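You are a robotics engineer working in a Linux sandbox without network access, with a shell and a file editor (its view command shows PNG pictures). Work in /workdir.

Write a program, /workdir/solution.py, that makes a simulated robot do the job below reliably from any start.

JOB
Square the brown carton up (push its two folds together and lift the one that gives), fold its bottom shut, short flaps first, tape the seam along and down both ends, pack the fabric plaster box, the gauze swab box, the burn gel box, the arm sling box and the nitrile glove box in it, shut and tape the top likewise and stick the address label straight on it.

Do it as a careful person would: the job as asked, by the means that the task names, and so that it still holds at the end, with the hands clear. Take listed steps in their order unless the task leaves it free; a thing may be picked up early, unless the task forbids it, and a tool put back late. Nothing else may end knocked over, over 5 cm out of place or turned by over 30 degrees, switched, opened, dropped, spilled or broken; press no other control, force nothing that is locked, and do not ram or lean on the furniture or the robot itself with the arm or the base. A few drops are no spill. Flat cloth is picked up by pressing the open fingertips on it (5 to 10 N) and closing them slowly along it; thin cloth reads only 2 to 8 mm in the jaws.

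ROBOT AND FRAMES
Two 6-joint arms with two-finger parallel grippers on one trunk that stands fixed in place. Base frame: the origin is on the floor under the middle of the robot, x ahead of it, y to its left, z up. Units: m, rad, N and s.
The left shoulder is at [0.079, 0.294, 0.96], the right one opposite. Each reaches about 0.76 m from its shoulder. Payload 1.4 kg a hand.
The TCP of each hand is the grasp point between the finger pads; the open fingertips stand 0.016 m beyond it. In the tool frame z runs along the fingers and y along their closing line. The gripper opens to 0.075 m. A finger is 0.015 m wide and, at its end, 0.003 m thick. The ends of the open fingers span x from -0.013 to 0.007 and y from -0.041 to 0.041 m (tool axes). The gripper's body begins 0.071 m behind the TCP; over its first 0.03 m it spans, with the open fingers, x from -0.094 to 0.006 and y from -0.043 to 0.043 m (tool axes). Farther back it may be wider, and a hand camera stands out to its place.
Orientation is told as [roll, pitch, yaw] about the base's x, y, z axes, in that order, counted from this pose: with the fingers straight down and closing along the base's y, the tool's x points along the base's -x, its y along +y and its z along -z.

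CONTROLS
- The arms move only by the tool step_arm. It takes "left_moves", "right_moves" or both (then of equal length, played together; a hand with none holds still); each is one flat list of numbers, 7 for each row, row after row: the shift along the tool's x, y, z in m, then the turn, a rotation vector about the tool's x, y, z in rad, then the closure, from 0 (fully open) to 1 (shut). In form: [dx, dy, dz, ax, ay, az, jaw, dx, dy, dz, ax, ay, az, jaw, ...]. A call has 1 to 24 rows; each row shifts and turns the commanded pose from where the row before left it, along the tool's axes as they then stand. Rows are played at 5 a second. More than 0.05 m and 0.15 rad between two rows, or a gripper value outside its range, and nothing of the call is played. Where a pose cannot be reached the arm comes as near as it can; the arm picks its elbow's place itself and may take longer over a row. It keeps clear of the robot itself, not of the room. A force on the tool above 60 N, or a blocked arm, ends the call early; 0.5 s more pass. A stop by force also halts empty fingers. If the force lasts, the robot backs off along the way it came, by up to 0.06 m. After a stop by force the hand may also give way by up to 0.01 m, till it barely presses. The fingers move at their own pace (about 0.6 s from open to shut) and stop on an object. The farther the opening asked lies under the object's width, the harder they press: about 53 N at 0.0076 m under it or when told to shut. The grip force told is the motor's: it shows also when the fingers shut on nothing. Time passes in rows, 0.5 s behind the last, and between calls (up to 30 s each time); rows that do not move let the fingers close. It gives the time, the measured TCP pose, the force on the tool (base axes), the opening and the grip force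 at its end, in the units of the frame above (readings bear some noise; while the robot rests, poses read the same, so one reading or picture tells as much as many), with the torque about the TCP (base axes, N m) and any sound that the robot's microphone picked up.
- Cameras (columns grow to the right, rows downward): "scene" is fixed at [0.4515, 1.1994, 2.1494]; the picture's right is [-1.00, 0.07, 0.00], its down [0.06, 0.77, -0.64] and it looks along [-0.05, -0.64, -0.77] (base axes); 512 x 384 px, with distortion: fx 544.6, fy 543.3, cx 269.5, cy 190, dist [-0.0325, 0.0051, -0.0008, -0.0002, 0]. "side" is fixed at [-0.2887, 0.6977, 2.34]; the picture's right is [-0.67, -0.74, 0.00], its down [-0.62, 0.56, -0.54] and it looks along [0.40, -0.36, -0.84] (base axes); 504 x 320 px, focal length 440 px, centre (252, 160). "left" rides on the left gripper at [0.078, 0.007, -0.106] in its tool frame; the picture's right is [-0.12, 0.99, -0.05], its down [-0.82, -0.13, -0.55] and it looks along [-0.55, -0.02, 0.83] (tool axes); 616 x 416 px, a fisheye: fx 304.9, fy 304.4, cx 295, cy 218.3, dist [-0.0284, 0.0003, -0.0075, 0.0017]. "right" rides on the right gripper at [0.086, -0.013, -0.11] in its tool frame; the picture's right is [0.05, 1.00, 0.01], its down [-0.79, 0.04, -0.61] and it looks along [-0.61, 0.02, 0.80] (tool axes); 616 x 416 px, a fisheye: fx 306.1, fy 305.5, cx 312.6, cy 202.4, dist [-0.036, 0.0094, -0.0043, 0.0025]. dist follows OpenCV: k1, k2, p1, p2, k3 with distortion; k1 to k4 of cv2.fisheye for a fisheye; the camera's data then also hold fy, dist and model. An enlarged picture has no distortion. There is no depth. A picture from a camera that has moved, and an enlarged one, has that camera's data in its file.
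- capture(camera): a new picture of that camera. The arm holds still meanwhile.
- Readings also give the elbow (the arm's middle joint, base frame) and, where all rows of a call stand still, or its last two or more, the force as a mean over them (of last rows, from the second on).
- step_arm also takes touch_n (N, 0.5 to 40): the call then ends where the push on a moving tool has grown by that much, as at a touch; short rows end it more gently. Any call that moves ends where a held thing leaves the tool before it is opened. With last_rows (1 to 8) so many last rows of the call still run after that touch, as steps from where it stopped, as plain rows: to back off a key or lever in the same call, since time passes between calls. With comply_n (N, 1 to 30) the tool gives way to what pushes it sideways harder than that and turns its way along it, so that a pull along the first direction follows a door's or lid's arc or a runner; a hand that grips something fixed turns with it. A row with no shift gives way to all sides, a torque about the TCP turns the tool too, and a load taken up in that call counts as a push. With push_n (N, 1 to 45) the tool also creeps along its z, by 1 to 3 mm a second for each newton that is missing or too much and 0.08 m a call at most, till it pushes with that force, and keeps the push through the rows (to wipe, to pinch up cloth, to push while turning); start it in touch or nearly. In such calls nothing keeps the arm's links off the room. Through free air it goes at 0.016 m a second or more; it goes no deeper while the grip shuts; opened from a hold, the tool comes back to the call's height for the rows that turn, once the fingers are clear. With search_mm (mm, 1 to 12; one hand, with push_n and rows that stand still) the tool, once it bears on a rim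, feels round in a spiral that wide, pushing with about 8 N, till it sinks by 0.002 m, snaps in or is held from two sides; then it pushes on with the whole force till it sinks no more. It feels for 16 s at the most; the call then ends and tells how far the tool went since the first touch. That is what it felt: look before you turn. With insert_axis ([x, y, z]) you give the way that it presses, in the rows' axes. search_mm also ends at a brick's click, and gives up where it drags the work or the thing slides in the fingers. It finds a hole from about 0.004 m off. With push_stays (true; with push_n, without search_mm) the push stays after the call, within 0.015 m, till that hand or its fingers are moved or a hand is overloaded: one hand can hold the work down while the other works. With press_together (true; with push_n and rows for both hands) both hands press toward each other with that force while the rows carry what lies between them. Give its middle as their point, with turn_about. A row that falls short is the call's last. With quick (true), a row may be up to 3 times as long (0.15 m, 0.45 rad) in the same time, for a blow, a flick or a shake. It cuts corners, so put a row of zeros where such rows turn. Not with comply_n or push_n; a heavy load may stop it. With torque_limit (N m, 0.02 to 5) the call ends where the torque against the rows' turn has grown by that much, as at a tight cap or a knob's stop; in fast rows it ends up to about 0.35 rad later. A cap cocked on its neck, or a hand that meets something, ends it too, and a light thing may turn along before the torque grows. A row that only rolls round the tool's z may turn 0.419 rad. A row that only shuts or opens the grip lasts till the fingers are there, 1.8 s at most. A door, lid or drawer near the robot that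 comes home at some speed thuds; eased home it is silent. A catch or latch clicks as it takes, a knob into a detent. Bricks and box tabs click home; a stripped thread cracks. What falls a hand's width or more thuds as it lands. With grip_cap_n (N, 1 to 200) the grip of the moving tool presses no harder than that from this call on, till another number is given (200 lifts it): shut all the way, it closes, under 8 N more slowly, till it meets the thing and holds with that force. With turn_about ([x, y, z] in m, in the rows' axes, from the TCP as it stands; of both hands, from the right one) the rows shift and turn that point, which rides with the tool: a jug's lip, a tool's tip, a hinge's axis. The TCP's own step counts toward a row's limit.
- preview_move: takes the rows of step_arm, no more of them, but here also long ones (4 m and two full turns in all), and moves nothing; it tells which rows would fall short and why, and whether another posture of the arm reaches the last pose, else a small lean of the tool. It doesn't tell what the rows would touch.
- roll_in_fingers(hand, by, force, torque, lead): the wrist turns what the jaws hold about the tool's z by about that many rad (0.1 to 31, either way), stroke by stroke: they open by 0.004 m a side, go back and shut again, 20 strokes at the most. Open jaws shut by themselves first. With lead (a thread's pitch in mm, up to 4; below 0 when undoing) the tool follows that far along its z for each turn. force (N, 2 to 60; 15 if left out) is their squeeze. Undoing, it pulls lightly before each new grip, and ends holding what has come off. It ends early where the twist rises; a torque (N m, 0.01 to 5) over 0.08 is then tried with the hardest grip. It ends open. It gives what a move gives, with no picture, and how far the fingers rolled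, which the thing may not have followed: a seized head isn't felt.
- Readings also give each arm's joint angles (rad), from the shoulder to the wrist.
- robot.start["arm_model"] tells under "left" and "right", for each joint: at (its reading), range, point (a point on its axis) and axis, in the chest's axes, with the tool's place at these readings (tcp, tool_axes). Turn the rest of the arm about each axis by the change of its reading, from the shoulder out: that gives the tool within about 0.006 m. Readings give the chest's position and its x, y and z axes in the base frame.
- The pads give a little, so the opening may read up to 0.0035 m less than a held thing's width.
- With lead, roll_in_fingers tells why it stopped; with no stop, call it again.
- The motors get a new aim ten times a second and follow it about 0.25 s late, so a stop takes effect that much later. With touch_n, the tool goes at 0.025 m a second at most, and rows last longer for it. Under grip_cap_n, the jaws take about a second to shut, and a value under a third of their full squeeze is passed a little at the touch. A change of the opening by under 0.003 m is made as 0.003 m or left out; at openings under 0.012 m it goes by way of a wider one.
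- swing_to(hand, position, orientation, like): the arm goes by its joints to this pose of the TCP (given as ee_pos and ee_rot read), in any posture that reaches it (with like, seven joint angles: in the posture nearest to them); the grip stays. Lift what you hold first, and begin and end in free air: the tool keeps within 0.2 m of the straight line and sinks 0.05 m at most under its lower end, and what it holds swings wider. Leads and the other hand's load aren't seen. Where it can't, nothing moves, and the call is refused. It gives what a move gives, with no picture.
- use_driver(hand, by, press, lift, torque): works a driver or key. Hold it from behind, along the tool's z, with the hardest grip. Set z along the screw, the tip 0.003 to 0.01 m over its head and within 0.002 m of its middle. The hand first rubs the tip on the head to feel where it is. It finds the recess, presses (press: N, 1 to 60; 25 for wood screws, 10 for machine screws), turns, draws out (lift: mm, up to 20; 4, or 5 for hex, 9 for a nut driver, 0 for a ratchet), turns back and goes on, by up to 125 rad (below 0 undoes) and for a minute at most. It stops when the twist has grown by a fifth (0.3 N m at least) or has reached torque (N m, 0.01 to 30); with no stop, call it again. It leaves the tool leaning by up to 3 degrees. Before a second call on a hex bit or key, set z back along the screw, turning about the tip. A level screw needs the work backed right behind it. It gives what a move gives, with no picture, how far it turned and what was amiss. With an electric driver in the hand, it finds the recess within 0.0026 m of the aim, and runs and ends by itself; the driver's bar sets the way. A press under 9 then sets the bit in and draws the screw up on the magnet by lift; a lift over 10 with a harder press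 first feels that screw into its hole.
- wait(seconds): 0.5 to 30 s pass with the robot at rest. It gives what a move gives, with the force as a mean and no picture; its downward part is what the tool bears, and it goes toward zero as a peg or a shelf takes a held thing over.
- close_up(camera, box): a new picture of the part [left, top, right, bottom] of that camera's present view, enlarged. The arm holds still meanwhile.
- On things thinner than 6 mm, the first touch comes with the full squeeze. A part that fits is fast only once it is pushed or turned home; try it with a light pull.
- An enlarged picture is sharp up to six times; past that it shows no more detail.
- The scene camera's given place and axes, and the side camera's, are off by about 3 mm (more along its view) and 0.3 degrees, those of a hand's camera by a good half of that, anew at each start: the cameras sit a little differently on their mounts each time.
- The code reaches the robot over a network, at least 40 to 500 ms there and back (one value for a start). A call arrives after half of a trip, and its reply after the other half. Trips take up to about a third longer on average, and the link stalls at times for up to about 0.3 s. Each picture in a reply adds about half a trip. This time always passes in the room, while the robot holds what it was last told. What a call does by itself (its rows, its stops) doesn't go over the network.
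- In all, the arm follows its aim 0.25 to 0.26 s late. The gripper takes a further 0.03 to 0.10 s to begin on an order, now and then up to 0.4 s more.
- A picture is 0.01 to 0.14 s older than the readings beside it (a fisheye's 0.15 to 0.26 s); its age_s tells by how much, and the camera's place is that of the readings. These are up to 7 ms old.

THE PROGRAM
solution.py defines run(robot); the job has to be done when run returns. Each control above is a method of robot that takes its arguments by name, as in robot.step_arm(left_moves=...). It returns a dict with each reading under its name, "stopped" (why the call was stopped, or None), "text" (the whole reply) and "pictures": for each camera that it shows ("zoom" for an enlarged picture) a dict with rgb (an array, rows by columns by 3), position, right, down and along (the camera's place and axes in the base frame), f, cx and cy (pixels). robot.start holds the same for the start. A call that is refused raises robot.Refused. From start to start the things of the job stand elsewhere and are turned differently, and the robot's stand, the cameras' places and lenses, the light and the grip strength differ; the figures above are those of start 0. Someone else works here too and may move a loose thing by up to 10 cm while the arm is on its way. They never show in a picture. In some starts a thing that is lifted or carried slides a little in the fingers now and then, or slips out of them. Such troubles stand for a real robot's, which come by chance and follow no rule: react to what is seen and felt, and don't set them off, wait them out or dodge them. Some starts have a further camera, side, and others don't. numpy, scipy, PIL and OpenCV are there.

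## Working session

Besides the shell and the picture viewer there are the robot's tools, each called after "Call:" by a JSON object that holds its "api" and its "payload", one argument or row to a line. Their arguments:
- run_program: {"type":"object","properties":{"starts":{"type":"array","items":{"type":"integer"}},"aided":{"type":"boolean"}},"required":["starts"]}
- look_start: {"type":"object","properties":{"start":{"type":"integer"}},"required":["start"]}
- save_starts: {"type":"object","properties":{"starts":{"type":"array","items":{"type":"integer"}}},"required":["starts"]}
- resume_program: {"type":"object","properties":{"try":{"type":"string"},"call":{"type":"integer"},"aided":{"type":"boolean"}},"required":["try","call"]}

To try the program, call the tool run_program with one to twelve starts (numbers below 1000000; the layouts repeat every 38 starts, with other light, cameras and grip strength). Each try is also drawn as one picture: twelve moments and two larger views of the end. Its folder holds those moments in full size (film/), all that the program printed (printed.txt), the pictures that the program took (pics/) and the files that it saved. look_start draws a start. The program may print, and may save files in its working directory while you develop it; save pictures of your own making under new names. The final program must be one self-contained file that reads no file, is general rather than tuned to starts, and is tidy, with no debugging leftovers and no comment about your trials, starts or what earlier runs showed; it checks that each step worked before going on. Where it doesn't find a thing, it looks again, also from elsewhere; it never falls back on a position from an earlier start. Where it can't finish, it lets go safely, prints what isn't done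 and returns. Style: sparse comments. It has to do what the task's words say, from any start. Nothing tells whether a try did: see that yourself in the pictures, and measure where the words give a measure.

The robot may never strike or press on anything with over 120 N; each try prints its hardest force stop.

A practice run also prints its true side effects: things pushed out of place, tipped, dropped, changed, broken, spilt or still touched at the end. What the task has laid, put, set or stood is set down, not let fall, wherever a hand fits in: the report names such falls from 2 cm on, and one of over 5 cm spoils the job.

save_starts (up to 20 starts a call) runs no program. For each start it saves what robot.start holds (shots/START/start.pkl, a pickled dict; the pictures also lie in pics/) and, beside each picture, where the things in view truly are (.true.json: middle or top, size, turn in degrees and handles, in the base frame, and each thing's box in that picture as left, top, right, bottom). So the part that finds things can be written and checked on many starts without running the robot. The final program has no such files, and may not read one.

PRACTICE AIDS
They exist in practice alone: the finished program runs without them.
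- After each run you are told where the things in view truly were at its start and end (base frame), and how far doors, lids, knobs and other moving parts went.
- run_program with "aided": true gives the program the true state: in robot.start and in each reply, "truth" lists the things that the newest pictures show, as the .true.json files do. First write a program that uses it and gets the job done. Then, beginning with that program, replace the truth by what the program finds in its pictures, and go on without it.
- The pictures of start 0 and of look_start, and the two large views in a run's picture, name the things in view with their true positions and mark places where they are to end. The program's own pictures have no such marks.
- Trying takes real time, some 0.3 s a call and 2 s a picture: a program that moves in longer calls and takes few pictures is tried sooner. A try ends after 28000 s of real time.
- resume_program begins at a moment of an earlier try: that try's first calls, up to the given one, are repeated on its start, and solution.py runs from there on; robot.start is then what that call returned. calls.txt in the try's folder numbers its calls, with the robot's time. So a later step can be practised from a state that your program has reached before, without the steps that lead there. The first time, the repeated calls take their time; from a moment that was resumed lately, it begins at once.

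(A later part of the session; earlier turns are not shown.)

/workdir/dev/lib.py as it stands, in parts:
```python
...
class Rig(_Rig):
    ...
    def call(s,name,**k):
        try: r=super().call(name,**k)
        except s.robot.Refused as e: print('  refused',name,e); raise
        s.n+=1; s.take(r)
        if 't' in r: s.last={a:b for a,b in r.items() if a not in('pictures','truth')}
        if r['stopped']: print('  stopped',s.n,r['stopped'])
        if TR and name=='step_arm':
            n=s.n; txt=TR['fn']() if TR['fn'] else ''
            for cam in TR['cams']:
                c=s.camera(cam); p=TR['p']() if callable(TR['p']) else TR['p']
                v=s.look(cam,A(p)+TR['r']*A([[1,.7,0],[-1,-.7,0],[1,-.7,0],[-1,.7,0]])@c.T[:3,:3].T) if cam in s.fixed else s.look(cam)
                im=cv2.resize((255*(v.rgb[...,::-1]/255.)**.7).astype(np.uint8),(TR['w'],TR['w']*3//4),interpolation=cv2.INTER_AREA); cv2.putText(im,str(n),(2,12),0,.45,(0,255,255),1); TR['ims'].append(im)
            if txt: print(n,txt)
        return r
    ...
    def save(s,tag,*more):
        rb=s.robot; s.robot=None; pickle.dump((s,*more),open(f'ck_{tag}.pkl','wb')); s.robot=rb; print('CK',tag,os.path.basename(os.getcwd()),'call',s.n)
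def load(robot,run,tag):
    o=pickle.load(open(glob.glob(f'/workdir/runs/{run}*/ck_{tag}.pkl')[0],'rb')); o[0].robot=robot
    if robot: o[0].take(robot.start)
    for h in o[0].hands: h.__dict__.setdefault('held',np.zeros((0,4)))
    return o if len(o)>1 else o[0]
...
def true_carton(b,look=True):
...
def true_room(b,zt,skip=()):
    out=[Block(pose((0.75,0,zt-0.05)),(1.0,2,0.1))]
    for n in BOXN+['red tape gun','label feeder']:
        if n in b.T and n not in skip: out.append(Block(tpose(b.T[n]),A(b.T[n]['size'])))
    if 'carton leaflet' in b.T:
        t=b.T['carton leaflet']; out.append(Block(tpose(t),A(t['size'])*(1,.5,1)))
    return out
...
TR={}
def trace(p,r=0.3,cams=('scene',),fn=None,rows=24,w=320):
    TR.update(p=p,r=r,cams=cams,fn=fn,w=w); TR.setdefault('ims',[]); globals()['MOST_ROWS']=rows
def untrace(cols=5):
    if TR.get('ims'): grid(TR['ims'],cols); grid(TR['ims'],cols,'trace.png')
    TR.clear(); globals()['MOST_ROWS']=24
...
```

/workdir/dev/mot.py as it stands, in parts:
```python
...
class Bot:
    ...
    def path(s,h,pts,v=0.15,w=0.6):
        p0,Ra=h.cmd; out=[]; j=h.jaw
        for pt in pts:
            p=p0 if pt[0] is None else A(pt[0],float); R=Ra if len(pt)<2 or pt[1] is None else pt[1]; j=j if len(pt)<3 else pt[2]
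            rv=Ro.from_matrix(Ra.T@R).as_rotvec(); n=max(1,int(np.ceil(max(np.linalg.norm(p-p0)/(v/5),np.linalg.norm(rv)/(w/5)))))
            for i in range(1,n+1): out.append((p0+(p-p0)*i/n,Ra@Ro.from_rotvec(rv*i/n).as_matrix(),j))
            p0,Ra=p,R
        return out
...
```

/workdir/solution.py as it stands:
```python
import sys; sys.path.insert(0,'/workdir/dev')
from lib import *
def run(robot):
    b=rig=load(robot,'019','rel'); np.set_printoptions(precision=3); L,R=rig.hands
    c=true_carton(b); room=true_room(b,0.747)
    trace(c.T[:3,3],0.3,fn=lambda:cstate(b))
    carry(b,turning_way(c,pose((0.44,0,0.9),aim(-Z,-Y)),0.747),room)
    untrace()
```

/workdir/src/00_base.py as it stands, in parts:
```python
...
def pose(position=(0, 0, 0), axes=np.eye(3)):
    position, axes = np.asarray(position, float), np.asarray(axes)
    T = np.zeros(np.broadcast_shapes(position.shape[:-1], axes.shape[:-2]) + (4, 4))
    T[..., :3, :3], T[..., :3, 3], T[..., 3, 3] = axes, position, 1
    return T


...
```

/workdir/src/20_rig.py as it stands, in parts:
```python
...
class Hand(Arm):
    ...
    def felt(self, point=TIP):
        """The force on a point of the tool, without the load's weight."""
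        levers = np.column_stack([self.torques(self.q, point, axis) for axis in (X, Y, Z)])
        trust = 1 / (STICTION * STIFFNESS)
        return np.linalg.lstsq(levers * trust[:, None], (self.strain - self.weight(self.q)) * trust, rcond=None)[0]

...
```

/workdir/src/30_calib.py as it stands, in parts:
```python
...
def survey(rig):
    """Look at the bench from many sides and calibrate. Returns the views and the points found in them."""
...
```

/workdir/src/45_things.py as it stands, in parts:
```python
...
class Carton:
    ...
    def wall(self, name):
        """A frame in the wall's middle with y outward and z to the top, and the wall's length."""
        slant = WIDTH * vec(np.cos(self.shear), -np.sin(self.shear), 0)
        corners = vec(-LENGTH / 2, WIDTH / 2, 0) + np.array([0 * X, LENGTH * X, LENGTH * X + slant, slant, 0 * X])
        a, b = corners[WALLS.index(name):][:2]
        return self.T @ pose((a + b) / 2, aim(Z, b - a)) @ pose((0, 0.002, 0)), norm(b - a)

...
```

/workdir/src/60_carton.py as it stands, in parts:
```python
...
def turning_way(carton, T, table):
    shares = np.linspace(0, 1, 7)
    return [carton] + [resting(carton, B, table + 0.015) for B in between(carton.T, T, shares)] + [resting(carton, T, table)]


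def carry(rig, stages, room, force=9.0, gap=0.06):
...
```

View /workdir/view/a.png

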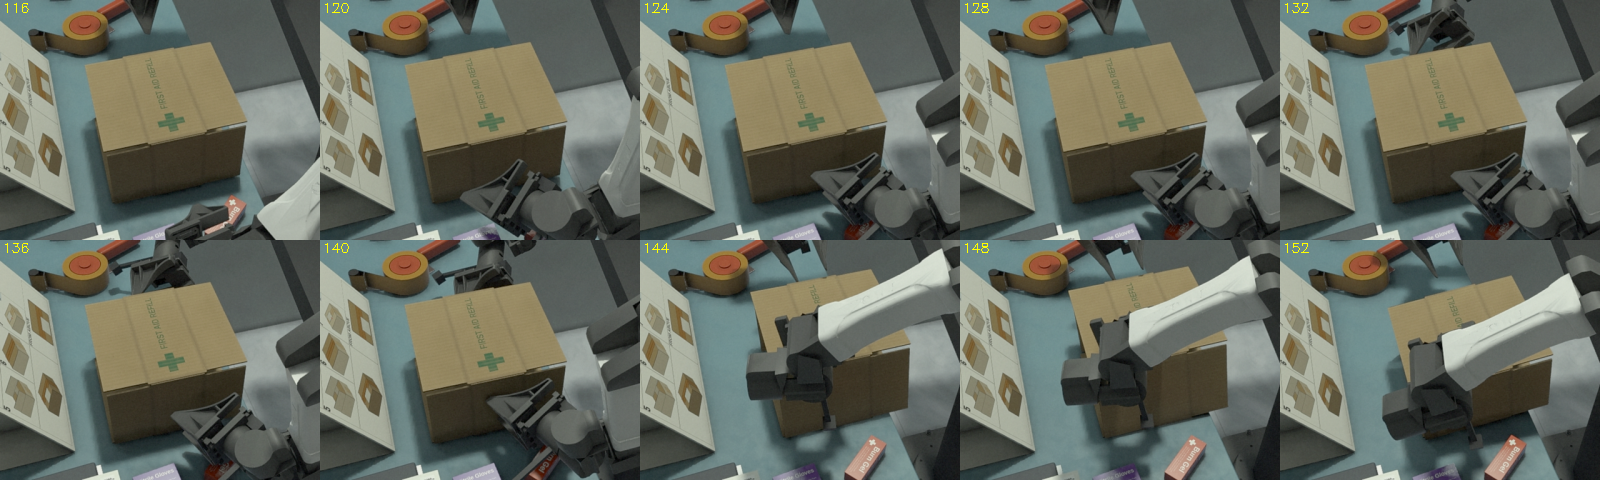

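```bash
cd /workdir && sed -i "s/if TR and name=='step_arm':/if TR and name=='step_arm' and s.n>=TR['after']:/; s/def trace(p,r=0.3,cams=('scene',),fn=None,rows=24,w=320):/def trace(p,r=0.3,cams=('scene',),fn=None,rows=24,w=320,after=0,most=99):/; s/TR.update(p=p,r=r,cams=cams,fn=fn,w=w); TR.setdefault('ims',\[\]); globals()\['MOST_ROWS'\]=rows/TR.update(p=p,r=r,cams=cams,fn=fn,w=w,after=after,rows=rows,most=most); TR.setdefault('ims',[]); globals()['MOST_ROWS']=24 if after else rows/; s/            if txt: print(n,txt)/            if txt: print(n,txt)\n            globals()['MOST_ROWS']=TR['rows']\n            if len(TR['ims'])>=TR['most']: untrace(); raise Failed('trace done')/" dev/lib.py && sed -i 's/fn=lambda:cstate(b))/fn=lambda:cstate(b)[40:]+str([mm(at(h.T,TIP)) for h in b.hands])+str(b.T["left wall"]["now"]),rows=3,after=122,most=10)/' solution.py
```

```text
(no output)
```

Call:
{"api": "resume_program", "payload": {
  "try": "019_start8",
  "call": 113,
  "aided": true
}}

```text
start 8: the program crashed; ended at 231 s after 48 calls; force stops 0; side effects: rc carton right is still touched; rc carton back top is still touched; picture: runs/029_start8/film.png
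truly, at the start (base frame, m): brown carton middle [0.467, 0.027, 0.748], turned -87.0 degrees; fabric plaster box middle [0.605, -0.509, 0.759], turned 144.0 degrees; brown carton inside top [0.423, 0.025, 0.825], turned -87.0 degrees; gauze swab box middle [0.694, -0.484, 0.765], turned -92.0 degrees; burn gel box middle [0.388, 0.255, 0.761], turned 44.0 degrees; arm sling box middle [0.472, 0.371, 0.761], turned 14.0 degrees; nitrile glove box middle [0.511, 0.288, 0.762], turned -165.0 degrees; address label middle [0.616, 0.325, 0.822], turned -79.0 degrees; brown carton right bottom flap middle [0.391, -0.162, 0.751], turned to -0.0 degrees (shut 90.0, open 0.0); brown carton back bottom flap middle [0.385, -0.127, 0.758], turned to 0.0 degrees (shut 90.0, open 0.0); red tape gun middle [0.604, -0.306, 0.776], turned 36.0 degrees; brown carton back wall middle [0.474, -0.123, 0.758], turned to 178.0 degrees (shut 90.0, open 0.0)
truly, at the end (base frame, m): brown carton middle [0.414, 0.05, 0.75], turned -81.0 degrees; fabric plaster box middle [0.605, -0.509, 0.759], turned 144.0 degrees; gauze swab box middle [0.694, -0.484, 0.765], turned -92.0 degrees; burn gel box middle [0.386, 0.258, 0.761], turned 48.0 degrees; arm sling box middle [0.472, 0.371, 0.761], turned 14.0 degrees; nitrile glove box middle [0.511, 0.29, 0.762], turned -166.0 degrees; address label middle [0.616, 0.325, 0.822], turned -79.0 degrees; brown carton back wall middle [0.424, 0.013, 0.898], turned to 104.8 degrees (shut 90.0, open 0.0); brown carton right wall middle [0.437, -0.079, 0.824], turned to 75.2 degrees (shut 90.0, open 0.0); brown carton back top flap middle [0.512, 0.027, 0.895], turned to 1.3 degrees (shut 90.0, open 0.0); brown carton left wall middle [0.402, 0.142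, 0.825], turned to 75.2 degrees (shut 90.0, open 0.0); brown carton left top flap middle [0.485, 0.156, 0.822], turned to -0.0 degrees (shut 90.0, open 0.0); brown carton right top flap middle [0.521, -0.065, 0.821], turned to -0.0 degrees (shut 90.0, open 0.0); brown carton right bottom flap middle [0.353, -0.092, 0.826], turned to -0.0 degrees (shut 90.0, open 0.0); brown carton back bottom flap middle [0.337, -0.001, 0.901], turned to 0.0 degrees (shut 90.0, open 0.0); brown carton left bottom flap middle [0.318, 0.129, 0.827], turned to -0.0 degrees (shut 90.0, open 0.0)
truly, parts that move: brown carton right bottom flap turns from 90 (shut) to 0 (open) degrees: -0 at the start, -0 to -0 on the way, -0 at the end; brown carton back bottom flap turns from 90 (shut) to 0 (open) degrees: 0 at the start, 0 to 0 on the way, 0 at the end; brown carton back wall turns from 90 (shut) to 0 (open) degrees: 178 at the start, 91.4 to 178 on the way, 104.8 at the end; brown carton right wall turns from 90 (shut) to 0 (open) degrees: 88.6 at the start, 49.9 to 88.6 on the way, 75.2 at the end; brown carton right top flap turns from 90 (shut) to 0 (open) degrees: -0 at the start, -0 to -0 on the way, -0 at the end; brown carton left wall turns from 90 (shut) to 0 (open) degrees: 88.6 at the start, 49.9 to 88.6 on the way, 75.2 at the end; brown carton left top flap turns from 90 (shut) to 0 (open) degrees: -0 at the start, -0 to -0 on the way, -0 at the end; brown carton left bottom flap turns from 90 (shut) to 0 (open) degrees: -0 at the start, -0 to -0 on the way, -0 at the end
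7.7 -0.2][array([461, 165, 871]), array([488, -68, 862])]87.4
134  rt=0 c[422  78 877] x[ 0.36 -0.88  0.3 ] z[ 0.93  0.3  -0.22] L[-0.7  2.9 -1.3] R[ 1.5 -6.1  1.3][array([438, 136, 888]), array([480, -65, 897])]56.9
138  rt=0 c[414  88 868] x[ 0.2  -0.86  0.46] z[ 0.98  0.21 -0.03] L[ 1.3 -0.2 -0.6] R[ 0.5 -1.4 -0.3][array([439, 119, 913]), array([455, -60, 904])]49.9
142  rt=0 c[411  82 866] x[ 0.18 -0.88  0.44] z[ 0.98  0.19 -0.  ] L[ 1.4 -0.8 -0.6] R[ 0.4  0.  -1. ][array([437, 110, 921]), array([447, -65, 911])]56.8
146  rt=0 c[414  50 825] x[ 0.16 -0.99 -0.  ] z[ 0.99  0.16 -0.  ] L[ 0.7 -1.  -0.9] R[ 0.9  0.3 -0.3][array([433, 101, 921]), array([443, -73, 915])]81.2
150  rt=0 c[414  50 825] x[ 0.16 -0.99 -0.  ] z[ 0.99  0.16 -0.  ] L[ 0.4 -0.6 -0.6] R[ 1.4  1.  -0.6][array([432,  93, 915]), array([439, -80, 911])]81.2
154  rt=0 c[414  50 825] x[ 0.16 -0.99  0.  ] z[ 0.99  0.16 -0.  ] L[ 0.6 -0.9  0.3] R[ 1.1  0.4 -0.3][array([432,  83, 910]), array([436, -89, 902])]78.8
158  rt=0 c[416  51 827] x[ 0.16 -0.99 -0.  ] z[ 0.99  0.16 -0.03] L[ 2.1 -1.4  3.1] R[ 1.2 -2.9  3.2][array([437,  74, 911]), array([442, -95, 897])]75.2
Traceback (most recent call last):
  File "solution.py", line 7, in run
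    carry(b,turning_way(c,pose((0.44,0,0.9),aim(-Z,-Y)),0.747),room)
    ~~~~~^^^^^^^^^^^^^^^^^^^^^^^^^^^^^^^^^^^^^^^^^^^^^^^^^^^^^^^^^^^
  File "/workdir/src/60_carton.py", line 49, in carry
    move(*[aims(stage, force) for stage in stages[1:]], speed=0.08, spin=0.35)
    ~~~~^^^^^^^^^^^^^^^^^^^^^^^^^^^^^^^^^^^^^^^^^^^^^^^^^^^^^^^^^^^^^^^^^^^^^^
  File "/workdir/src/60_carton.py", line 44, in move
    return rig.move({hand: [step[hand] for step in steps] for hand in rig.hands}, **how)
           ~~~~~~~~^^^^^^^^^^^^^^^^^^^^^^^^^^^^^^^^^^^^^^^^^^^^^^^^^^^^^^^^^^^^^^^^^^^^^
  File "/workdir/dev/lib.py", line 36, in move
    return super().move(ways,**k)
           ~~~~~~~~~~~~^^^^^^^^^^
  File "/workdir/src/20_rig.py", line 145, in move
    stopped = self.call("step_arm", **moves)["stopped"]
              ~~~~~~~~~^^^^^^^^^^^^^^^^^^^^^
  File "/workdir/dev/lib.py", line 30, in call
    if len(TR['ims'])>=TR['most']: untrace(); raise Failed('trace done')
                                              ^^^^^^^^^^^^^^^^^^^^^^^^^^
lib.Failed: trace done
```

View /workdir/view/a.png

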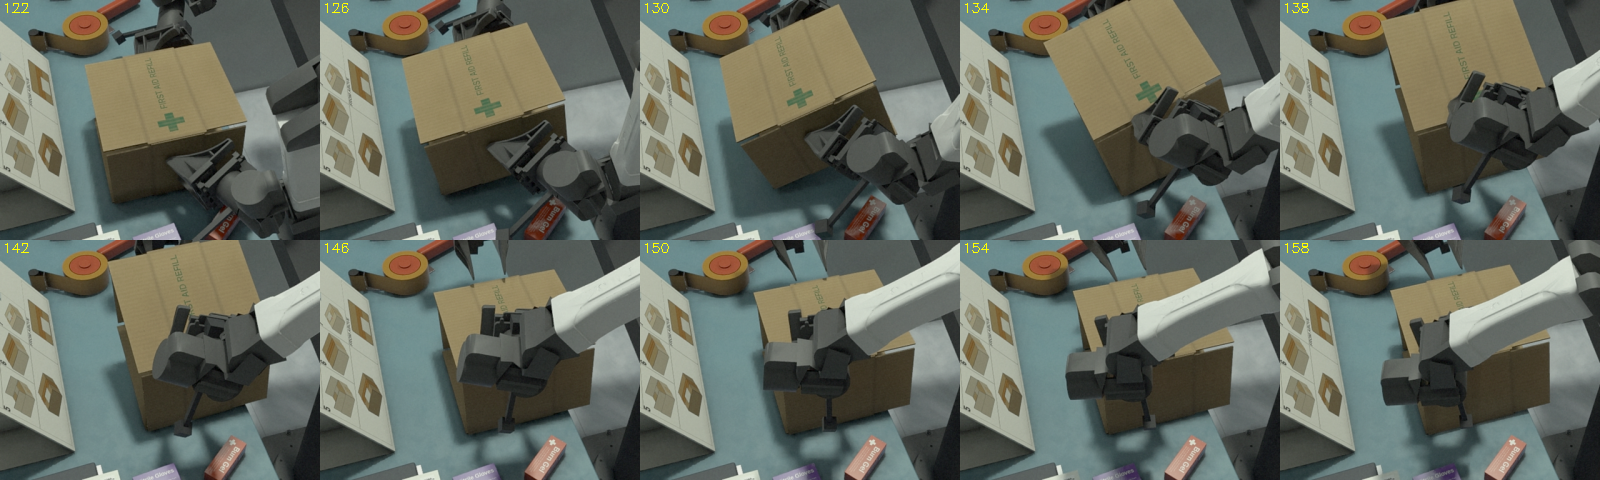

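```bash
cd /workdir && head -3 runs/029_start8/printed.txt; grep -n "" runs/029_start8/calls.txt | sed -n 120,132p | cut -c1-250
```

```text
122  rt=0 c[476  63 825] x[ 0.14 -0.99  0.  ] z[0.99 0.14 0.  ] L[-0.9  9.   0.5] R[ 2.9 -7.  -0.4][array([471, 181, 821]), array([500, -52, 817])]88.6
126  rt=0 c[470  56 854] x[ 0.15 -0.99 -0.02] z[ 0.98  0.15 -0.14] L[-1.5  8.4  0.8] R[ 2.2 -8.2  0.4][array([464, 173, 850]), array([494, -60, 843])]88.3
130  rt=0 c[467  50 877] x[ 0.14 -0.99 -0.02] z[ 0.93  0.14 -0.33] L[-0.5  8.1  0.3] R[ 2.5 -7.7 -0.2][array([461, 165, 871]), array([488, -68, 862])]87.4
120:120 199.6 s step_arm
121:121 200.8 s step_arm
122:122 203.7 s step_arm
123:123 204.1 s capture
124:124 204.5 s capture
125:125 205.0 s close_up
126:126 206.7 s step_arm
127:127 207.0 s capture
128:128 207.5 s capture
129:129 208.0 s close_up
130:130 209.6 s step_arm
131:131 209.9 s capture
132:132 210.3 s capture
```

```bash
cd /workdir && cat > solution.py <<'EOF'
import sys; sys.path.insert(0,'/workdir/dev')
from lib import *
def run(robot):
    b=rig=load(robot,'019','rel'); np.set_printoptions(precision=3); L,R=rig.hands
    c=true_carton(b); room=true_room(b,0.747)
    def fn():
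        c=true_carton(b); s='sh%.0f z%d rot%.0f'%(np.degrees(c.shear),c.T[2,3]*1000,np.degrees(np.arcsin(-c.T[2,2])))
        for h in b.hands:
            W=c.wall(h.name)[0]; s+=' | %s %s %s'%(*[(at(inv(W)@h.T,(0,y,0.016))*1000).round(1) for y in(-.0315,.0315)],(h.felt()@W[:3,:3]).round(1))
        return s
    trace(c.T[:3,3],0.3,fn=fn,rows=1,after=122,most=12,cams=('side',))
    try: carry(b,turning_way(c,pose((0.44,0,0.9),aim(-Z,-Y)),0.747),room)
    except Failed: pass
EOF
```

```text
(no output)
```

Call:
{"api": "resume_program", "payload": {
  "try": "019_start8",
  "call": 113,
  "aided": true
}}

```text
start 8: the program ran to its end; ended at 233 s after 56 calls; force stops 0; side effects: rc carton right is still touched; rc carton left is still touched; picture: runs/030_start8/film.png
truly, at the start (base frame, m): brown carton middle [0.467, 0.027, 0.748], turned -87.0 degrees; fabric plaster box middle [0.605, -0.509, 0.759], turned 144.0 degrees; brown carton inside top [0.423, 0.025, 0.825], turned -87.0 degrees; gauze swab box middle [0.694, -0.484, 0.765], turned -92.0 degrees; burn gel box middle [0.388, 0.255, 0.761], turned 44.0 degrees; arm sling box middle [0.472, 0.371, 0.761], turned 14.0 degrees; nitrile glove box middle [0.511, 0.288, 0.762], turned -165.0 degrees; address label middle [0.616, 0.325, 0.822], turned -79.0 degrees; brown carton right bottom flap middle [0.391, -0.162, 0.751], turned to -0.0 degrees (shut 90.0, open 0.0); brown carton back bottom flap middle [0.385, -0.127, 0.758], turned to 0.0 degrees (shut 90.0, open 0.0); red tape gun middle [0.604, -0.306, 0.776], turned 36.0 degrees; brown carton back wall middle [0.474, -0.123, 0.758], turned to 178.0 degrees (shut 90.0, open 0.0)
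truly, at the end (base frame, m): brown carton middle [0.424, 0.061, 0.796], turned -76.0 degrees; fabric plaster box middle [0.605, -0.509, 0.759], turned 144.0 degrees; brown carton inside top [0.373, 0.083, 0.865], turned -76.0 degrees; gauze swab box middle [0.694, -0.484, 0.765], turned -92.0 degrees; burn gel box middle [0.386, 0.258, 0.761], turned 48.0 degrees; arm sling box middle [0.472, 0.371, 0.761], turned 14.0 degrees; nitrile glove box middle [0.511, 0.29, 0.762], turned -166.0 degrees; address label middle [0.616, 0.325, 0.822], turned -79.0 degrees; brown carton right wall middle [0.454, -0.056, 0.916], turned to 48.6 degrees (shut 90.0, open 0.0); brown carton right top flap middle [0.536, -0.035, 0.916], turned to -0.0 degrees (shut 90.0, open 0.0); brown carton right bottom flap middle [0.371, -0.076, 0.917], turned to 0.4 degrees (shut 90.0, open 0.0); brown carton left wall middle [0.405, 0.141, 0.823], turned to 48.6 degrees (shut 90.0, open 0.0); brown carton back wall middle [0.435, 0.023, 0.943], turned to 131.4 degrees (shut 90.0, open 0.0); brown carton left top flap middle [0.487, 0.161, 0.822], turned to -0.0 degrees (shut 90.0, open 0.0); brown carton back top flap middle [0.521, 0.045, 0.943], turned to 0.0 degrees (shut 90.0, open 0.0); brown carton back bottom flap middle [0.348, 0.002, 0.944], turned to -0.0 degrees (shut 90.0, open 0.0)
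truly, parts that move: brown carton right bottom flap turns from 90 (shut) to 0 (open) degrees: -0 at the start, -0 to 0.4 on the way, 0.4 at the end; brown carton back bottom flap turns from 90 (shut) to 0 (open) degrees: 0 at the start, 0 to 0 on the way, -0 at the end; brown carton back wall turns from 90 (shut) to 0 (open) degrees: 178 at the start, 91.3 to 178 on the way, 131.4 at the end; brown carton right wall turns from 90 (shut) to 0 (open) degrees: 88.6 at the start, 48.6 to 88.7 on the way, 48.6 at the end; brown carton right top flap turns from 90 (shut) to 0 (open) degrees: -0 at the start, -0 to -0 on the way, -0 at the end; brown carton left wall turns from 90 (shut) to 0 (open) degrees: 88.6 at the start, 48.6 to 88.7 on the way, 48.6 at the end; brown carton left top flap turns from 90 (shut) to 0 (open) degrees: -0 at the start, -0 to -0 on the way, -0 at the end; brown carton left bottom flap turns from 90 (shut) to 0 (open) degrees: -0 at the start, -0 to -0 on the way, -0 at the end
122 sh89 z825 rot-0 | [32.4  5.1 -3.4] [-26.9   5.3  18.1] [-0.3  9.   0.4] | [20.6  2.  19.2] [-33.6   1.6 -12.9] [-0.1  7.5  1.6]
126 sh89 z837 rot1 | [33.2  4.7 -3.9] [-26.    4.8  17.4] [-0.9  9.4 -0.8] | [21.4  1.9 19.2] [-32.9   1.8 -12.6] [ 1.4  9.9 -0.8]
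130 sh88 z845 rot5 | [32.9  5.2 -3.3] [-26.4   4.8  18. ] [-0.2  8.9 -0.7] | [20.7  1.9 19.3] [-33.7   1.9 -12.4] [-0.1  8.6  0.4]
134 sh88 z855 rot8 | [33.   4.3 -3.6] [-26.2   4.3  17.9] [-0.6  8.8 -0.4] | [20.7  2.6 19.8] [-33.7   2.6 -12.1] [0.3 8.6 0.6]
138 sh88 z864 rot11 | [32.7  4.5 -3.2] [-26.5   4.6  18.2] [-1.1  8.4  0.2] | [20.1  3.  19.9] [-34.3   2.8 -11.8] [0.4 8.3 1.1]
142 sh87 z871 rot15 | [32.5  4.5 -3. ] [-26.7   4.6  18.4] [-0.1  8.5  0. ] | [20.1  3.2 20.2] [-34.2   2.9 -11.6] [0.5 8.4 0.9]
146 sh87 z877 rot19 | [32.9  4.5 -2.7] [-26.3   4.5  18.8] [0.4 7.9 0.6] | [19.6  3.3 20.2] [-34.8   3.  -11.6] [0.5 8.4 1. ]
150 sh86 z883 rot22 | [33.1  4.5 -2.5] [-26.1   4.6  19.1] [-0.2  8.   0.9] | [19.   3.3 20.9] [-35.4   3.  -11. ] [0.6 7.6 1.9]
154 sh72 z881 rot24 | [-2.2  3.   3.2] [-60.7   2.8  26.7] [0.8 6.5 0.7] | [19.7  3.7 21. ] [-35.2   3.8  -9.9] [1.6 7.2 1.5]
158 sh53 z870 rot4 | [-43.2   1.2   5.3] [-88.2  -1.1  49.4] [ 2.4 -0.8  1.7] | [10.9  5.7 26.9] [-28.4   5.4 -22.3] [1.5 4.  1.5]
162 sh50 z864 rot-0 | [-65.2   0.9   2.7] [-104.1   -2.3   52.1] [ 2.2 -1.6  1.5] | [ 3.5  4.3 30.8] [-25.6   4.  -25.1] [1.2 2.5 0.3]
166 sh49 z865 rot0 | [-75.9   0.8   2.2] [-112.8   -3.    53.2] [ 1.1 -0.8  1.2] | [ 2.4  4.6 31.9] [-24.2   3.8 -25.2] [0.8 0.6 2.4]
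```

```bash
cd /workdir
cat > dev/t_survey.py <<'EOF'
import sys; sys.path.insert(0,'/workdir/dev')
from lib import *
def run(robot):
    b=Rig(robot); views,points=survey(b)
    pickle.dump((views,points),open('views.pkl','wb')); b.save('cal')
EOF
cp dev/t_survey.py solution.py
```

```text
(no output)
```

Call:
{"api": "run_program", "payload": {
  "starts": [0,1,2,3,4,5],
  "aided": true
}}

```text
start 0: the program ran to its end; ended at 64 s after 66 calls; force stops 0; side effects: none; picture: runs/031_start0/film.png
truly, at the start (base frame, m): brown carton middle [0.415, 0.091, 0.74], turned -69.0 degrees; fabric plaster box middle [0.446, 0.379, 0.75], turned -99.0 degrees; brown carton inside top [0.373, 0.075, 0.817], turned -69.0 degrees; gauze swab box middle [0.354, 0.388, 0.756], turned 35.0 degrees; burn gel box middle [0.478, -0.474, 0.752], turned 118.0 degrees; arm sling box middle [0.714, -0.365, 0.752], turned 98.0 degrees; nitrile glove box middle [0.36, 0.313, 0.753], turned -158.0 degrees; address label middle [0.546, 0.411, 0.813], turned -58.0 degrees; brown carton left wall middle [0.402, 0.124, 0.747], turned to 2.0 degrees (shut 90.0, open 0.0); brown carton left bottom flap middle [0.323, 0.093, 0.747], turned to 0.0 degrees (shut 90.0, open 0.0); brown carton left top flap middle [0.481, 0.155, 0.747], turned to 0.0 degrees (shut 90.0, open 0.0); brown carton front bottom flap middle [0.332, 0.059, 0.74], turned to 0.0 degrees (shut 90.0, open 0.0); brown carton front top flap middle [0.498, 0.123, 0.74], turned to 0.0 degrees (shut 90.0, open 0.0); brown carton back wall middle [0.469, -0.049, 0.748], turned to 178.0 degrees (shut 90.0, open 0.0); brown carton back bottom flap middle [0.386, -0.081, 0.748], turned to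 0.0 degrees (shut 90.0, open 0.0); brown carton back top flap middle [0.552, -0.016, 0.748], turned to 0.0 degrees (shut 90.0, open 0.0)
truly, at the end (base frame, m): brown carton middle [0.415, 0.091, 0.74], turned -69.0 degrees; fabric plaster box middle [0.446, 0.379, 0.75], turned -99.0 degrees; brown carton inside top [0.373, 0.075, 0.817], turned -69.0 degrees; gauze swab box middle [0.354, 0.388, 0.756], turned 35.0 degrees; burn gel box middle [0.478, -0.474, 0.752], turned 118.0 degrees; arm sling box middle [0.714, -0.365, 0.752], turned 98.0 degrees; nitrile glove box middle [0.36, 0.313, 0.753], turned -158.0 degrees; address label middle [0.546, 0.411, 0.813], turned -58.0 degrees
truly, parts that move: brown carton left wall turns from 90 (shut) to 0 (open) degrees: 2 at the start, 2 to 2 on the way, 2 at the end; brown carton left bottom flap turns from 90 (shut) to 0 (open) degrees: 0 at the start, 0 to 0 on the way, 0 at the end; brown carton left top flap turns from 90 (shut) to 0 (open) degrees: 0 at the start, 0 to 0 on the way, 0 at the end; brown carton front bottom flap turns from 90 (shut) to 0 (open) degrees: 0 at the start, 0 to 0 on the way, 0 at the end; brown carton front top flap turns from 90 (shut) to 0 (open) degrees: 0 at the start, 0 to 0 on the way, 0 at the end; brown carton back wall turns from 90 (shut) to 0 (open) degrees: 178 at the start, 178 to 178 on the way, 178 at the end; brown carton back bottom flap turns from 90 (shut) to 0 (open) degrees: 0 at the start, 0 to 0 on the way, 0 at the end; brown carton back top flap turns from 90 (shut) to 0 (open) degrees: 0 at the start, 0 to 0 on the way, 0 at the end
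CK cal 031_start0 call 66

start 1: the program ran to its end; ended at 53 s after 66 calls; force stops 0; side effects: none; picture: runs/031_start1/film.png
truly, at the start (base frame, m): brown carton middle [0.449, -0.013, 0.733], turned -83.0 degrees; fabric plaster box middle [0.444, -0.491, 0.743], turned -47.0 degrees; brown carton inside top [0.405, -0.018, 0.809], turned -83.0 degrees; gauze swab box middle [0.507, 0.26, 0.749], turned -18.0 degrees; burn gel box middle [0.377, 0.138, 0.745], turned -113.0 degrees; arm sling box middle [0.62, -0.474, 0.745], turned 102.0 degrees; nitrile glove box middle [0.371, 0.323, 0.746], turned -136.0 degrees; address label middle [0.621, 0.225, 0.806], turned -75.0 degrees; red tape gun middle [0.537, -0.319, 0.76], turned -4.0 degrees; brown carton right bottom flap middle [0.386, -0.207, 0.735], turned to -0.0 degrees (shut 90.0, open 0.0); brown carton back bottom flap middle [0.378, -0.172, 0.742], turned to 0.0 degrees (shut 90.0, open 0.0); brown carton right wall middle [0.471, -0.197, 0.735], turned to 2.0 degrees (shut 90.0, open 0.0); brown carton back wall middle [0.466, -0.162, 0.742], turned to 178.0 degrees (shut 90.0, open 0.0)
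truly, at the end (base frame, m): brown carton middle [0.449, -0.013, 0.733], turned -83.0 degrees; fabric plaster box middle [0.444, -0.491, 0.743], turned -47.0 degrees; brown carton inside top [0.405, -0.018, 0.809], turned -83.0 degrees; gauze swab box middle [0.507, 0.26, 0.749], turned -18.0 degrees; burn gel box middle [0.377, 0.138, 0.745], turned -113.0 degrees; arm sling box middle [0.62, -0.474, 0.745], turned 102.0 degrees; nitrile glove box middle [0.371, 0.323, 0.746], turned -136.0 degrees; address label middle [0.621, 0.225, 0.806], turned -75.0 degrees
truly, parts that move: brown carton right bottom flap turns from 90 (shut) to 0 (open) degrees: -0 at the start, -0 to -0 on the way, -0 at the end; brown carton back bottom flap turns from 90 (shut) to 0 (open) degrees: 0 at the start, 0 to 0 on the way, 0 at the end; brown carton right wall turns from 90 (shut) to 0 (open) degrees: 2 at the start, 2 to 2 on the way, 2 at the end; brown carton back wall turns from 90 (shut) to 0 (open) degrees: 178 at the start, 178 to 178 on the way, 178 at the end; brown carton left wall turns from 90 (shut) to 0 (open) degrees: 2 at the start, 2 to 2 on the way, 2 at the end; brown carton left bottom flap turns from 90 (shut) to 0 (open) degrees: 0 at the start, 0 to 0 on the way, 0 at the end; brown carton left top flap turns from 90 (shut) to 0 (open) degrees: 0 at the start, 0 to 0 on the way, 0 at the end; brown carton front bottom flap turns from 90 (shut) to 0 (open) degrees: 0 at the start, 0 to 0 on the way, 0 at the end
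CK cal 031_start1 call 66

start 2: the program ran to its end; ended at 62 s after 66 calls; force stops 0; side effects: none; picture: runs/031_start2/film.png
truly, at the start (base frame, m): brown carton middle [0.466, 0.009, 0.737], turned -114.0 degrees; fabric plaster box middle [0.372, 0.221, 0.747], turned -1.0 degrees; brown carton inside top [0.425, 0.026, 0.813], turned -114.0 degrees; gauze swab box middle [0.52, 0.226, 0.753], turned 180.0 degrees; burn gel box middle [0.4, -0.491, 0.749], turned 34.0 degrees; arm sling box middle [0.568, -0.552, 0.749], turned -8.0 degrees; nitrile glove box middle [0.329, 0.322, 0.75], turned 77.0 degrees; address label middle [0.612, 0.279, 0.809], turned -98.0 degrees; red tape gun middle [0.5, -0.33, 0.763], turned -53.0 degrees; brown carton right wall middle [0.391, -0.161, 0.738], turned to 2.0 degrees (shut 90.0, open 0.0); brown carton back top flap middle [0.487, -0.164, 0.745], turned to 0.0 degrees (shut 90.0, open 0.0); brown carton right bottom flap middle [0.314, -0.127, 0.738], turned to -0.0 degrees (shut 90.0, open 0.0); brown carton back wall middle [0.406, -0.129, 0.745], turned to 178.0 degrees (shut 90.0, open 0.0)
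truly, at the end (base frame, m): brown carton middle [0.466, 0.009, 0.737], turned -114.0 degrees; fabric plaster box middle [0.372, 0.221, 0.747], turned -1.0 degrees; brown carton inside top [0.425, 0.026, 0.813], turned -114.0 degrees; gauze swab box middle [0.52, 0.226, 0.753], turned 180.0 degrees; burn gel box middle [0.4, -0.491, 0.749], turned 34.0 degrees; arm sling box middle [0.568, -0.552, 0.749], turned -8.0 degrees; nitrile glove box middle [0.329, 0.322, 0.75], turned 77.0 degrees; address label middle [0.612, 0.279, 0.809], turned -98.0 degrees; red tape gun middle [0.5, -0.33, 0.763], turned -53.0 degrees
truly, parts that move: brown carton right wall turns from 90 (shut) to 0 (open) degrees: 2 at the start, 2 to 2 on the way, 2 at the end; brown carton back top flap turns from 90 (shut) to 0 (open) degrees: 0 at the start, 0 to 0 on the way, 0 at the end; brown carton right bottom flap turns from 90 (shut) to 0 (open) degrees: -0 at the start, -0 to -0 on the way, -0 at the end; brown carton back wall turns from 90 (shut) to 0 (open) degrees: 178 at the start, 178 to 178 on the way, 178 at the end; brown carton left bottom flap turns from 90 (shut) to 0 (open) degrees: 0 at the start, 0 to 0 on the way, 0 at the end; brown carton front bottom flap turns from 90 (shut) to 0 (open) degrees: 0 at the start, 0 to 0 on the way, 0 at the end; brown carton left wall turns from 90 (shut) to 0 (open) degrees: 2 at the start, 2 to 2 on the way, 2 at the end; brown carton left top flap turns from 90 (shut) to 0 (open) degrees: 0 at the start, 0 to 0 on the way, 0 at the end
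CK cal 031_start2 call 66

start 3: the program ran to its end; ended at 54 s after 66 calls; force stops 0; side effects: none; picture: runs/031_start3/film.png
truly, at the start (base frame, m): brown carton middle [0.437, -0.109, 0.736], turned -103.0 degrees; fabric plaster box middle [0.482, 0.125, 0.746], turned 171.0 degrees; brown carton inside top [0.394, -0.099, 0.813], turned -103.0 degrees; gauze swab box middle [0.368, 0.096, 0.752], turned 158.0 degrees; burn gel box middle [0.388, -0.652, 0.748], turned -19.0 degrees; arm sling box middle [0.45, 0.047, 0.748], turned -178.0 degrees; nitrile glove box middle [0.184, -0.568, 0.749], turned 81.0 degrees; address label middle [0.615, 0.102, 0.809], turned -103.0 degrees; brown carton back bottom flap middle [0.318, -0.235, 0.745], turned to 0.0 degrees (shut 90.0, open 0.0); brown carton back wall middle [0.404, -0.255, 0.745], turned to 178.0 degrees (shut 90.0, open 0.0); brown carton back top flap middle [0.491, -0.275, 0.745], turned to 0.0 degrees (shut 90.0, open 0.0); brown carton front bottom flap middle [0.351, -0.089, 0.736], turned to 0.0 degrees (shut 90.0, open 0.0); brown carton left bottom flap middle [0.362, -0.056, 0.743], turned to 0.0 degrees (shut 90.0, open 0.0); red tape gun middle [0.395, -0.467, 0.763], turned -53.0 degrees; brown carton left wall middle [0.445, -0.075, 0.743], turned to 2.0 degrees (shut 90.0, open 0.0); brown carton front top flap middle [0.524, -0.129, 0.736], turned to 0.0 degrees (shut 90.0, open 0.0)
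truly, at the end (base frame, m): brown carton middle [0.437, -0.109, 0.736], turned -103.0 degrees; fabric plaster box middle [0.482, 0.125, 0.746], turned 171.0 degrees; brown carton inside top [0.394, -0.099, 0.813], turned -103.0 degrees; gauze swab box middle [0.368, 0.096, 0.752], turned 158.0 degrees; burn gel box middle [0.388, -0.652, 0.748], turned -19.0 degrees; arm sling box middle [0.45, 0.047, 0.748], turned -178.0 degrees; nitrile glove box middle [0.184, -0.568, 0.749], turned 81.0 degrees; address label middle [0.615, 0.102, 0.809], turned -103.0 degrees; red tape gun middle [0.395, -0.467, 0.763], turned -53.0 degrees; brown carton right bottom flap middle [0.314, -0.27, 0.739], turned to -0.0 degrees (shut 90.0, open 0.0); brown carton back bottom flap middle [0.318, -0.235, 0.745], turned to 0.0 degrees (shut 90.0, open 0.0); brown carton right wall middle [0.396, -0.29, 0.739], turned to 2.0 degrees (shut 90.0, open 0.0); brown carton back wall middle [0.404, -0.255, 0.745], turned to 178.0 degrees (shut 90.0, open 0.0)
truly, parts that move: brown carton back bottom flap turns from 90 (shut) to 0 (open) degrees: 0 at the start, 0 to 0 on the way, 0 at the end; brown carton back wall turns from 90 (shut) to 0 (open) degrees: 178 at the start, 178 to 178 on the way, 178 at the end; brown carton back top flap turns from 90 (shut) to 0 (open) degrees: 0 at the start, 0 to 0 on the way, 0 at the end; brown carton front bottom flap turns from 90 (shut) to 0 (open) degrees: 0 at the start, 0 to 0 on the way, 0 at the end; brown carton left bottom flap turns from 90 (shut) to 0 (open) degrees: 0 at the start, 0 to 0 on the way, 0 at the end; brown carton left wall turns from 90 (shut) to 0 (open) degrees: 2 at the start, 2 to 2 on the way, 2 at the end; brown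 carton front top flap turns from 90 (shut) to 0 (open) degrees: 0 at the start, 0 to 0 on the way, 0 at the end; brown carton left top flap turns from 90 (shut) to 0 (open) degrees: 0 at the start, 0 to 0 on the way, 0 at the end
CK cal 031_start3 call 66

start 4: the program ran to its end; ended at 64 s after 66 calls; force stops 0; side effects: none; picture: runs/031_start4/film.png
truly, at the start (base frame, m): brown carton middle [0.399, 0.068, 0.748], turned -91.0 degrees; fabric plaster box middle [0.258, 0.229, 0.759], turned 97.0 degrees; brown carton inside top [0.354, 0.069, 0.825], turned -91.0 degrees; gauze swab box middle [0.282, -0.409, 0.765], turned 115.0 degrees; burn gel box middle [0.331, 0.382, 0.761], turned -41.0 degrees; arm sling box middle [0.424, 0.222, 0.761], turned -150.0 degrees; nitrile glove box middle [0.502, -0.455, 0.762], turned 55.0 degrees; address label middle [0.531, 0.31, 0.821], turned -91.0 degrees; red tape gun middle [0.412, -0.28, 0.775], turned 10.0 degrees; brown carton left bottom flap middle [0.315, 0.105, 0.754], turned to 0.0 degrees (shut 90.0, open 0.0); brown carton left wall middle [0.4, 0.103, 0.754], turned to 2.0 degrees (shut 90.0, open 0.0); brown carton front bottom flap middle [0.31, 0.07, 0.748], turned to 0.0 degrees (shut 90.0, open 0.0); brown carton left top flap middle [0.484, 0.101, 0.754], turned to 0.0 degrees (shut 90.0, open 0.0); label feeder middle [0.566, 0.309, 0.784], turned -91.0 degrees; brown carton front top flap middle [0.487, 0.066, 0.748], turned to 0.0 degrees (shut 90.0, open 0.0); brown carton right bottom flap middle [0.309, -0.115, 0.75], turned to -0.0 degrees (shut 90.0, open 0.0)
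truly, at the end (base frame, m): brown carton middle [0.399, 0.068, 0.748], turned -91.0 degrees; fabric plaster box middle [0.258, 0.229, 0.759], turned 97.0 degrees; brown carton inside top [0.354, 0.069, 0.825], turned -91.0 degrees; gauze swab box middle [0.282, -0.409, 0.765], turned 115.0 degrees; burn gel box middle [0.331, 0.382, 0.761], turned -41.0 degrees; arm sling box middle [0.424, 0.222, 0.761], turned -150.0 degrees; nitrile glove box middle [0.502, -0.455, 0.762], turned 55.0 degrees; address label middle [0.531, 0.31, 0.821], turned -91.0 degrees; red tape gun middle [0.412, -0.28, 0.775], turned 10.0 degrees
truly, parts that move: brown carton left bottom flap turns from 90 (shut) to 0 (open) degrees: 0 at the start, 0 to 0 on the way, 0 at the end; brown carton left wall turns from 90 (shut) to 0 (open) degrees: 2 at the start, 2 to 2 on the way, 2 at the end; brown carton front bottom flap turns from 90 (shut) to 0 (open) degrees: 0 at the start, 0 to 0 on the way, 0 at the end; brown carton left top flap turns from 90 (shut) to 0 (open) degrees: 0 at the start, 0 to 0 on the way, 0 at the end; brown carton front top flap turns from 90 (shut) to 0 (open) degrees: 0 at the start, 0 to 0 on the way, 0 at the end; brown carton right bottom flap turns from 90 (shut) to 0 (open) degrees: -0 at the start, -0 to -0 on the way, -0 at the end; brown carton right wall turns from 90 (shut) to 0 (open) degrees: 2 at the start, 2 to 2 on the way, 2 at the end; brown carton back bottom flap turns from 90 (shut) to 0 (open) degrees: 0 at the start, 0 to 0 on the way, 0 at the end
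CK cal 031_start4 call 66

start 5: the program ran to its end; ended at 68 s after 66 calls; force stops 0; side effects: none; picture: runs/031_start5/film.png
truly, at the start (base frame, m): brown carton middle [0.34, 0.115, 0.743], turned -87.0 degrees; fabric plaster box middle [0.282, 0.278, 0.753], turned -79.0 degrees; brown carton inside top [0.295, 0.113, 0.82], turned -87.0 degrees; gauze swab box middle [0.27, 0.375, 0.759], turned 160.0 degrees; burn gel box middle [0.428, 0.427, 0.755], turned 177.0 degrees; arm sling box middle [0.329, -0.408, 0.755], turned 79.0 degrees; nitrile glove box middle [0.424, -0.453, 0.756], turned 149.0 degrees; address label middle [0.48, 0.331, 0.816], turned -84.0 degrees; brown carton left wall middle [0.338, 0.15, 0.749], turned to 2.0 degrees (shut 90.0, open 0.0); brown carton left bottom flap middle [0.253, 0.146, 0.749], turned to 0.0 degrees (shut 90.0, open 0.0); brown carton left top flap middle [0.423, 0.154, 0.749], turned to 0.0 degrees (shut 90.0, open 0.0); brown carton front bottom flap middle [0.251, 0.111, 0.743], turned to 0.0 degrees (shut 90.0, open 0.0); brown carton front top flap middle [0.429, 0.119, 0.743], turned to 0.0 degrees (shut 90.0, open 0.0); red tape gun middle [0.449, -0.278, 0.77], turned 0.0 degrees; label feeder middle [0.515, 0.335, 0.779], turned -84.0 degrees; brown carton back wall middle [0.347, -0.035, 0.752], turned to 178.0 degrees (shut 90.0, open 0.0)
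truly, at the end (base frame, m): brown carton middle [0.34, 0.115, 0.743], turned -87.0 degrees; fabric plaster box middle [0.282, 0.278, 0.753], turned -79.0 degrees; brown carton inside top [0.295, 0.113, 0.82], turned -87.0 degrees; gauze swab box middle [0.27, 0.375, 0.759], turned 160.0 degrees; burn gel box middle [0.428, 0.427, 0.755], turned 177.0 degrees; arm sling box middle [0.329, -0.408, 0.755], turned 79.0 degrees; nitrile glove box middle [0.424, -0.453, 0.756], turned 149.0 degrees; address label middle [0.48, 0.331, 0.816], turned -84.0 degrees; label feeder middle [0.515, 0.335, 0.779], turned -84.0 degrees; red tape gun middle [0.449, -0.278, 0.77], turned 0.0 degrees
truly, parts that move: brown carton left wall turns from 90 (shut) to 0 (open) degrees: 2 at the start, 2 to 2 on the way, 2 at the end; brown carton left bottom flap turns from 90 (shut) to 0 (open) degrees: 0 at the start, 0 to 0 on the way, 0 at the end; brown carton left top flap turns from 90 (shut) to 0 (open) degrees: 0 at the start, 0 to 0 on the way, 0 at the end; brown carton front bottom flap turns from 90 (shut) to 0 (open) degrees: 0 at the start, 0 to 0 on the way, 0 at the end; brown carton front top flap turns from 90 (shut) to 0 (open) degrees: 0 at the start, 0 to 0 on the way, 0 at the end; brown carton back wall turns from 90 (shut) to 0 (open) degrees: 178 at the start, 178 to 178 on the way, 178 at the end; brown carton right bottom flap turns from 90 (shut) to 0 (open) degrees: -0 at the start, -0 to -0 on the way, -0 at the end; brown carton right wall turns from 90 (shut) to 0 (open) degrees: 2 at the start, 2 to 2 on the way, 2 at the end
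CK cal 031_start5 call 66
```

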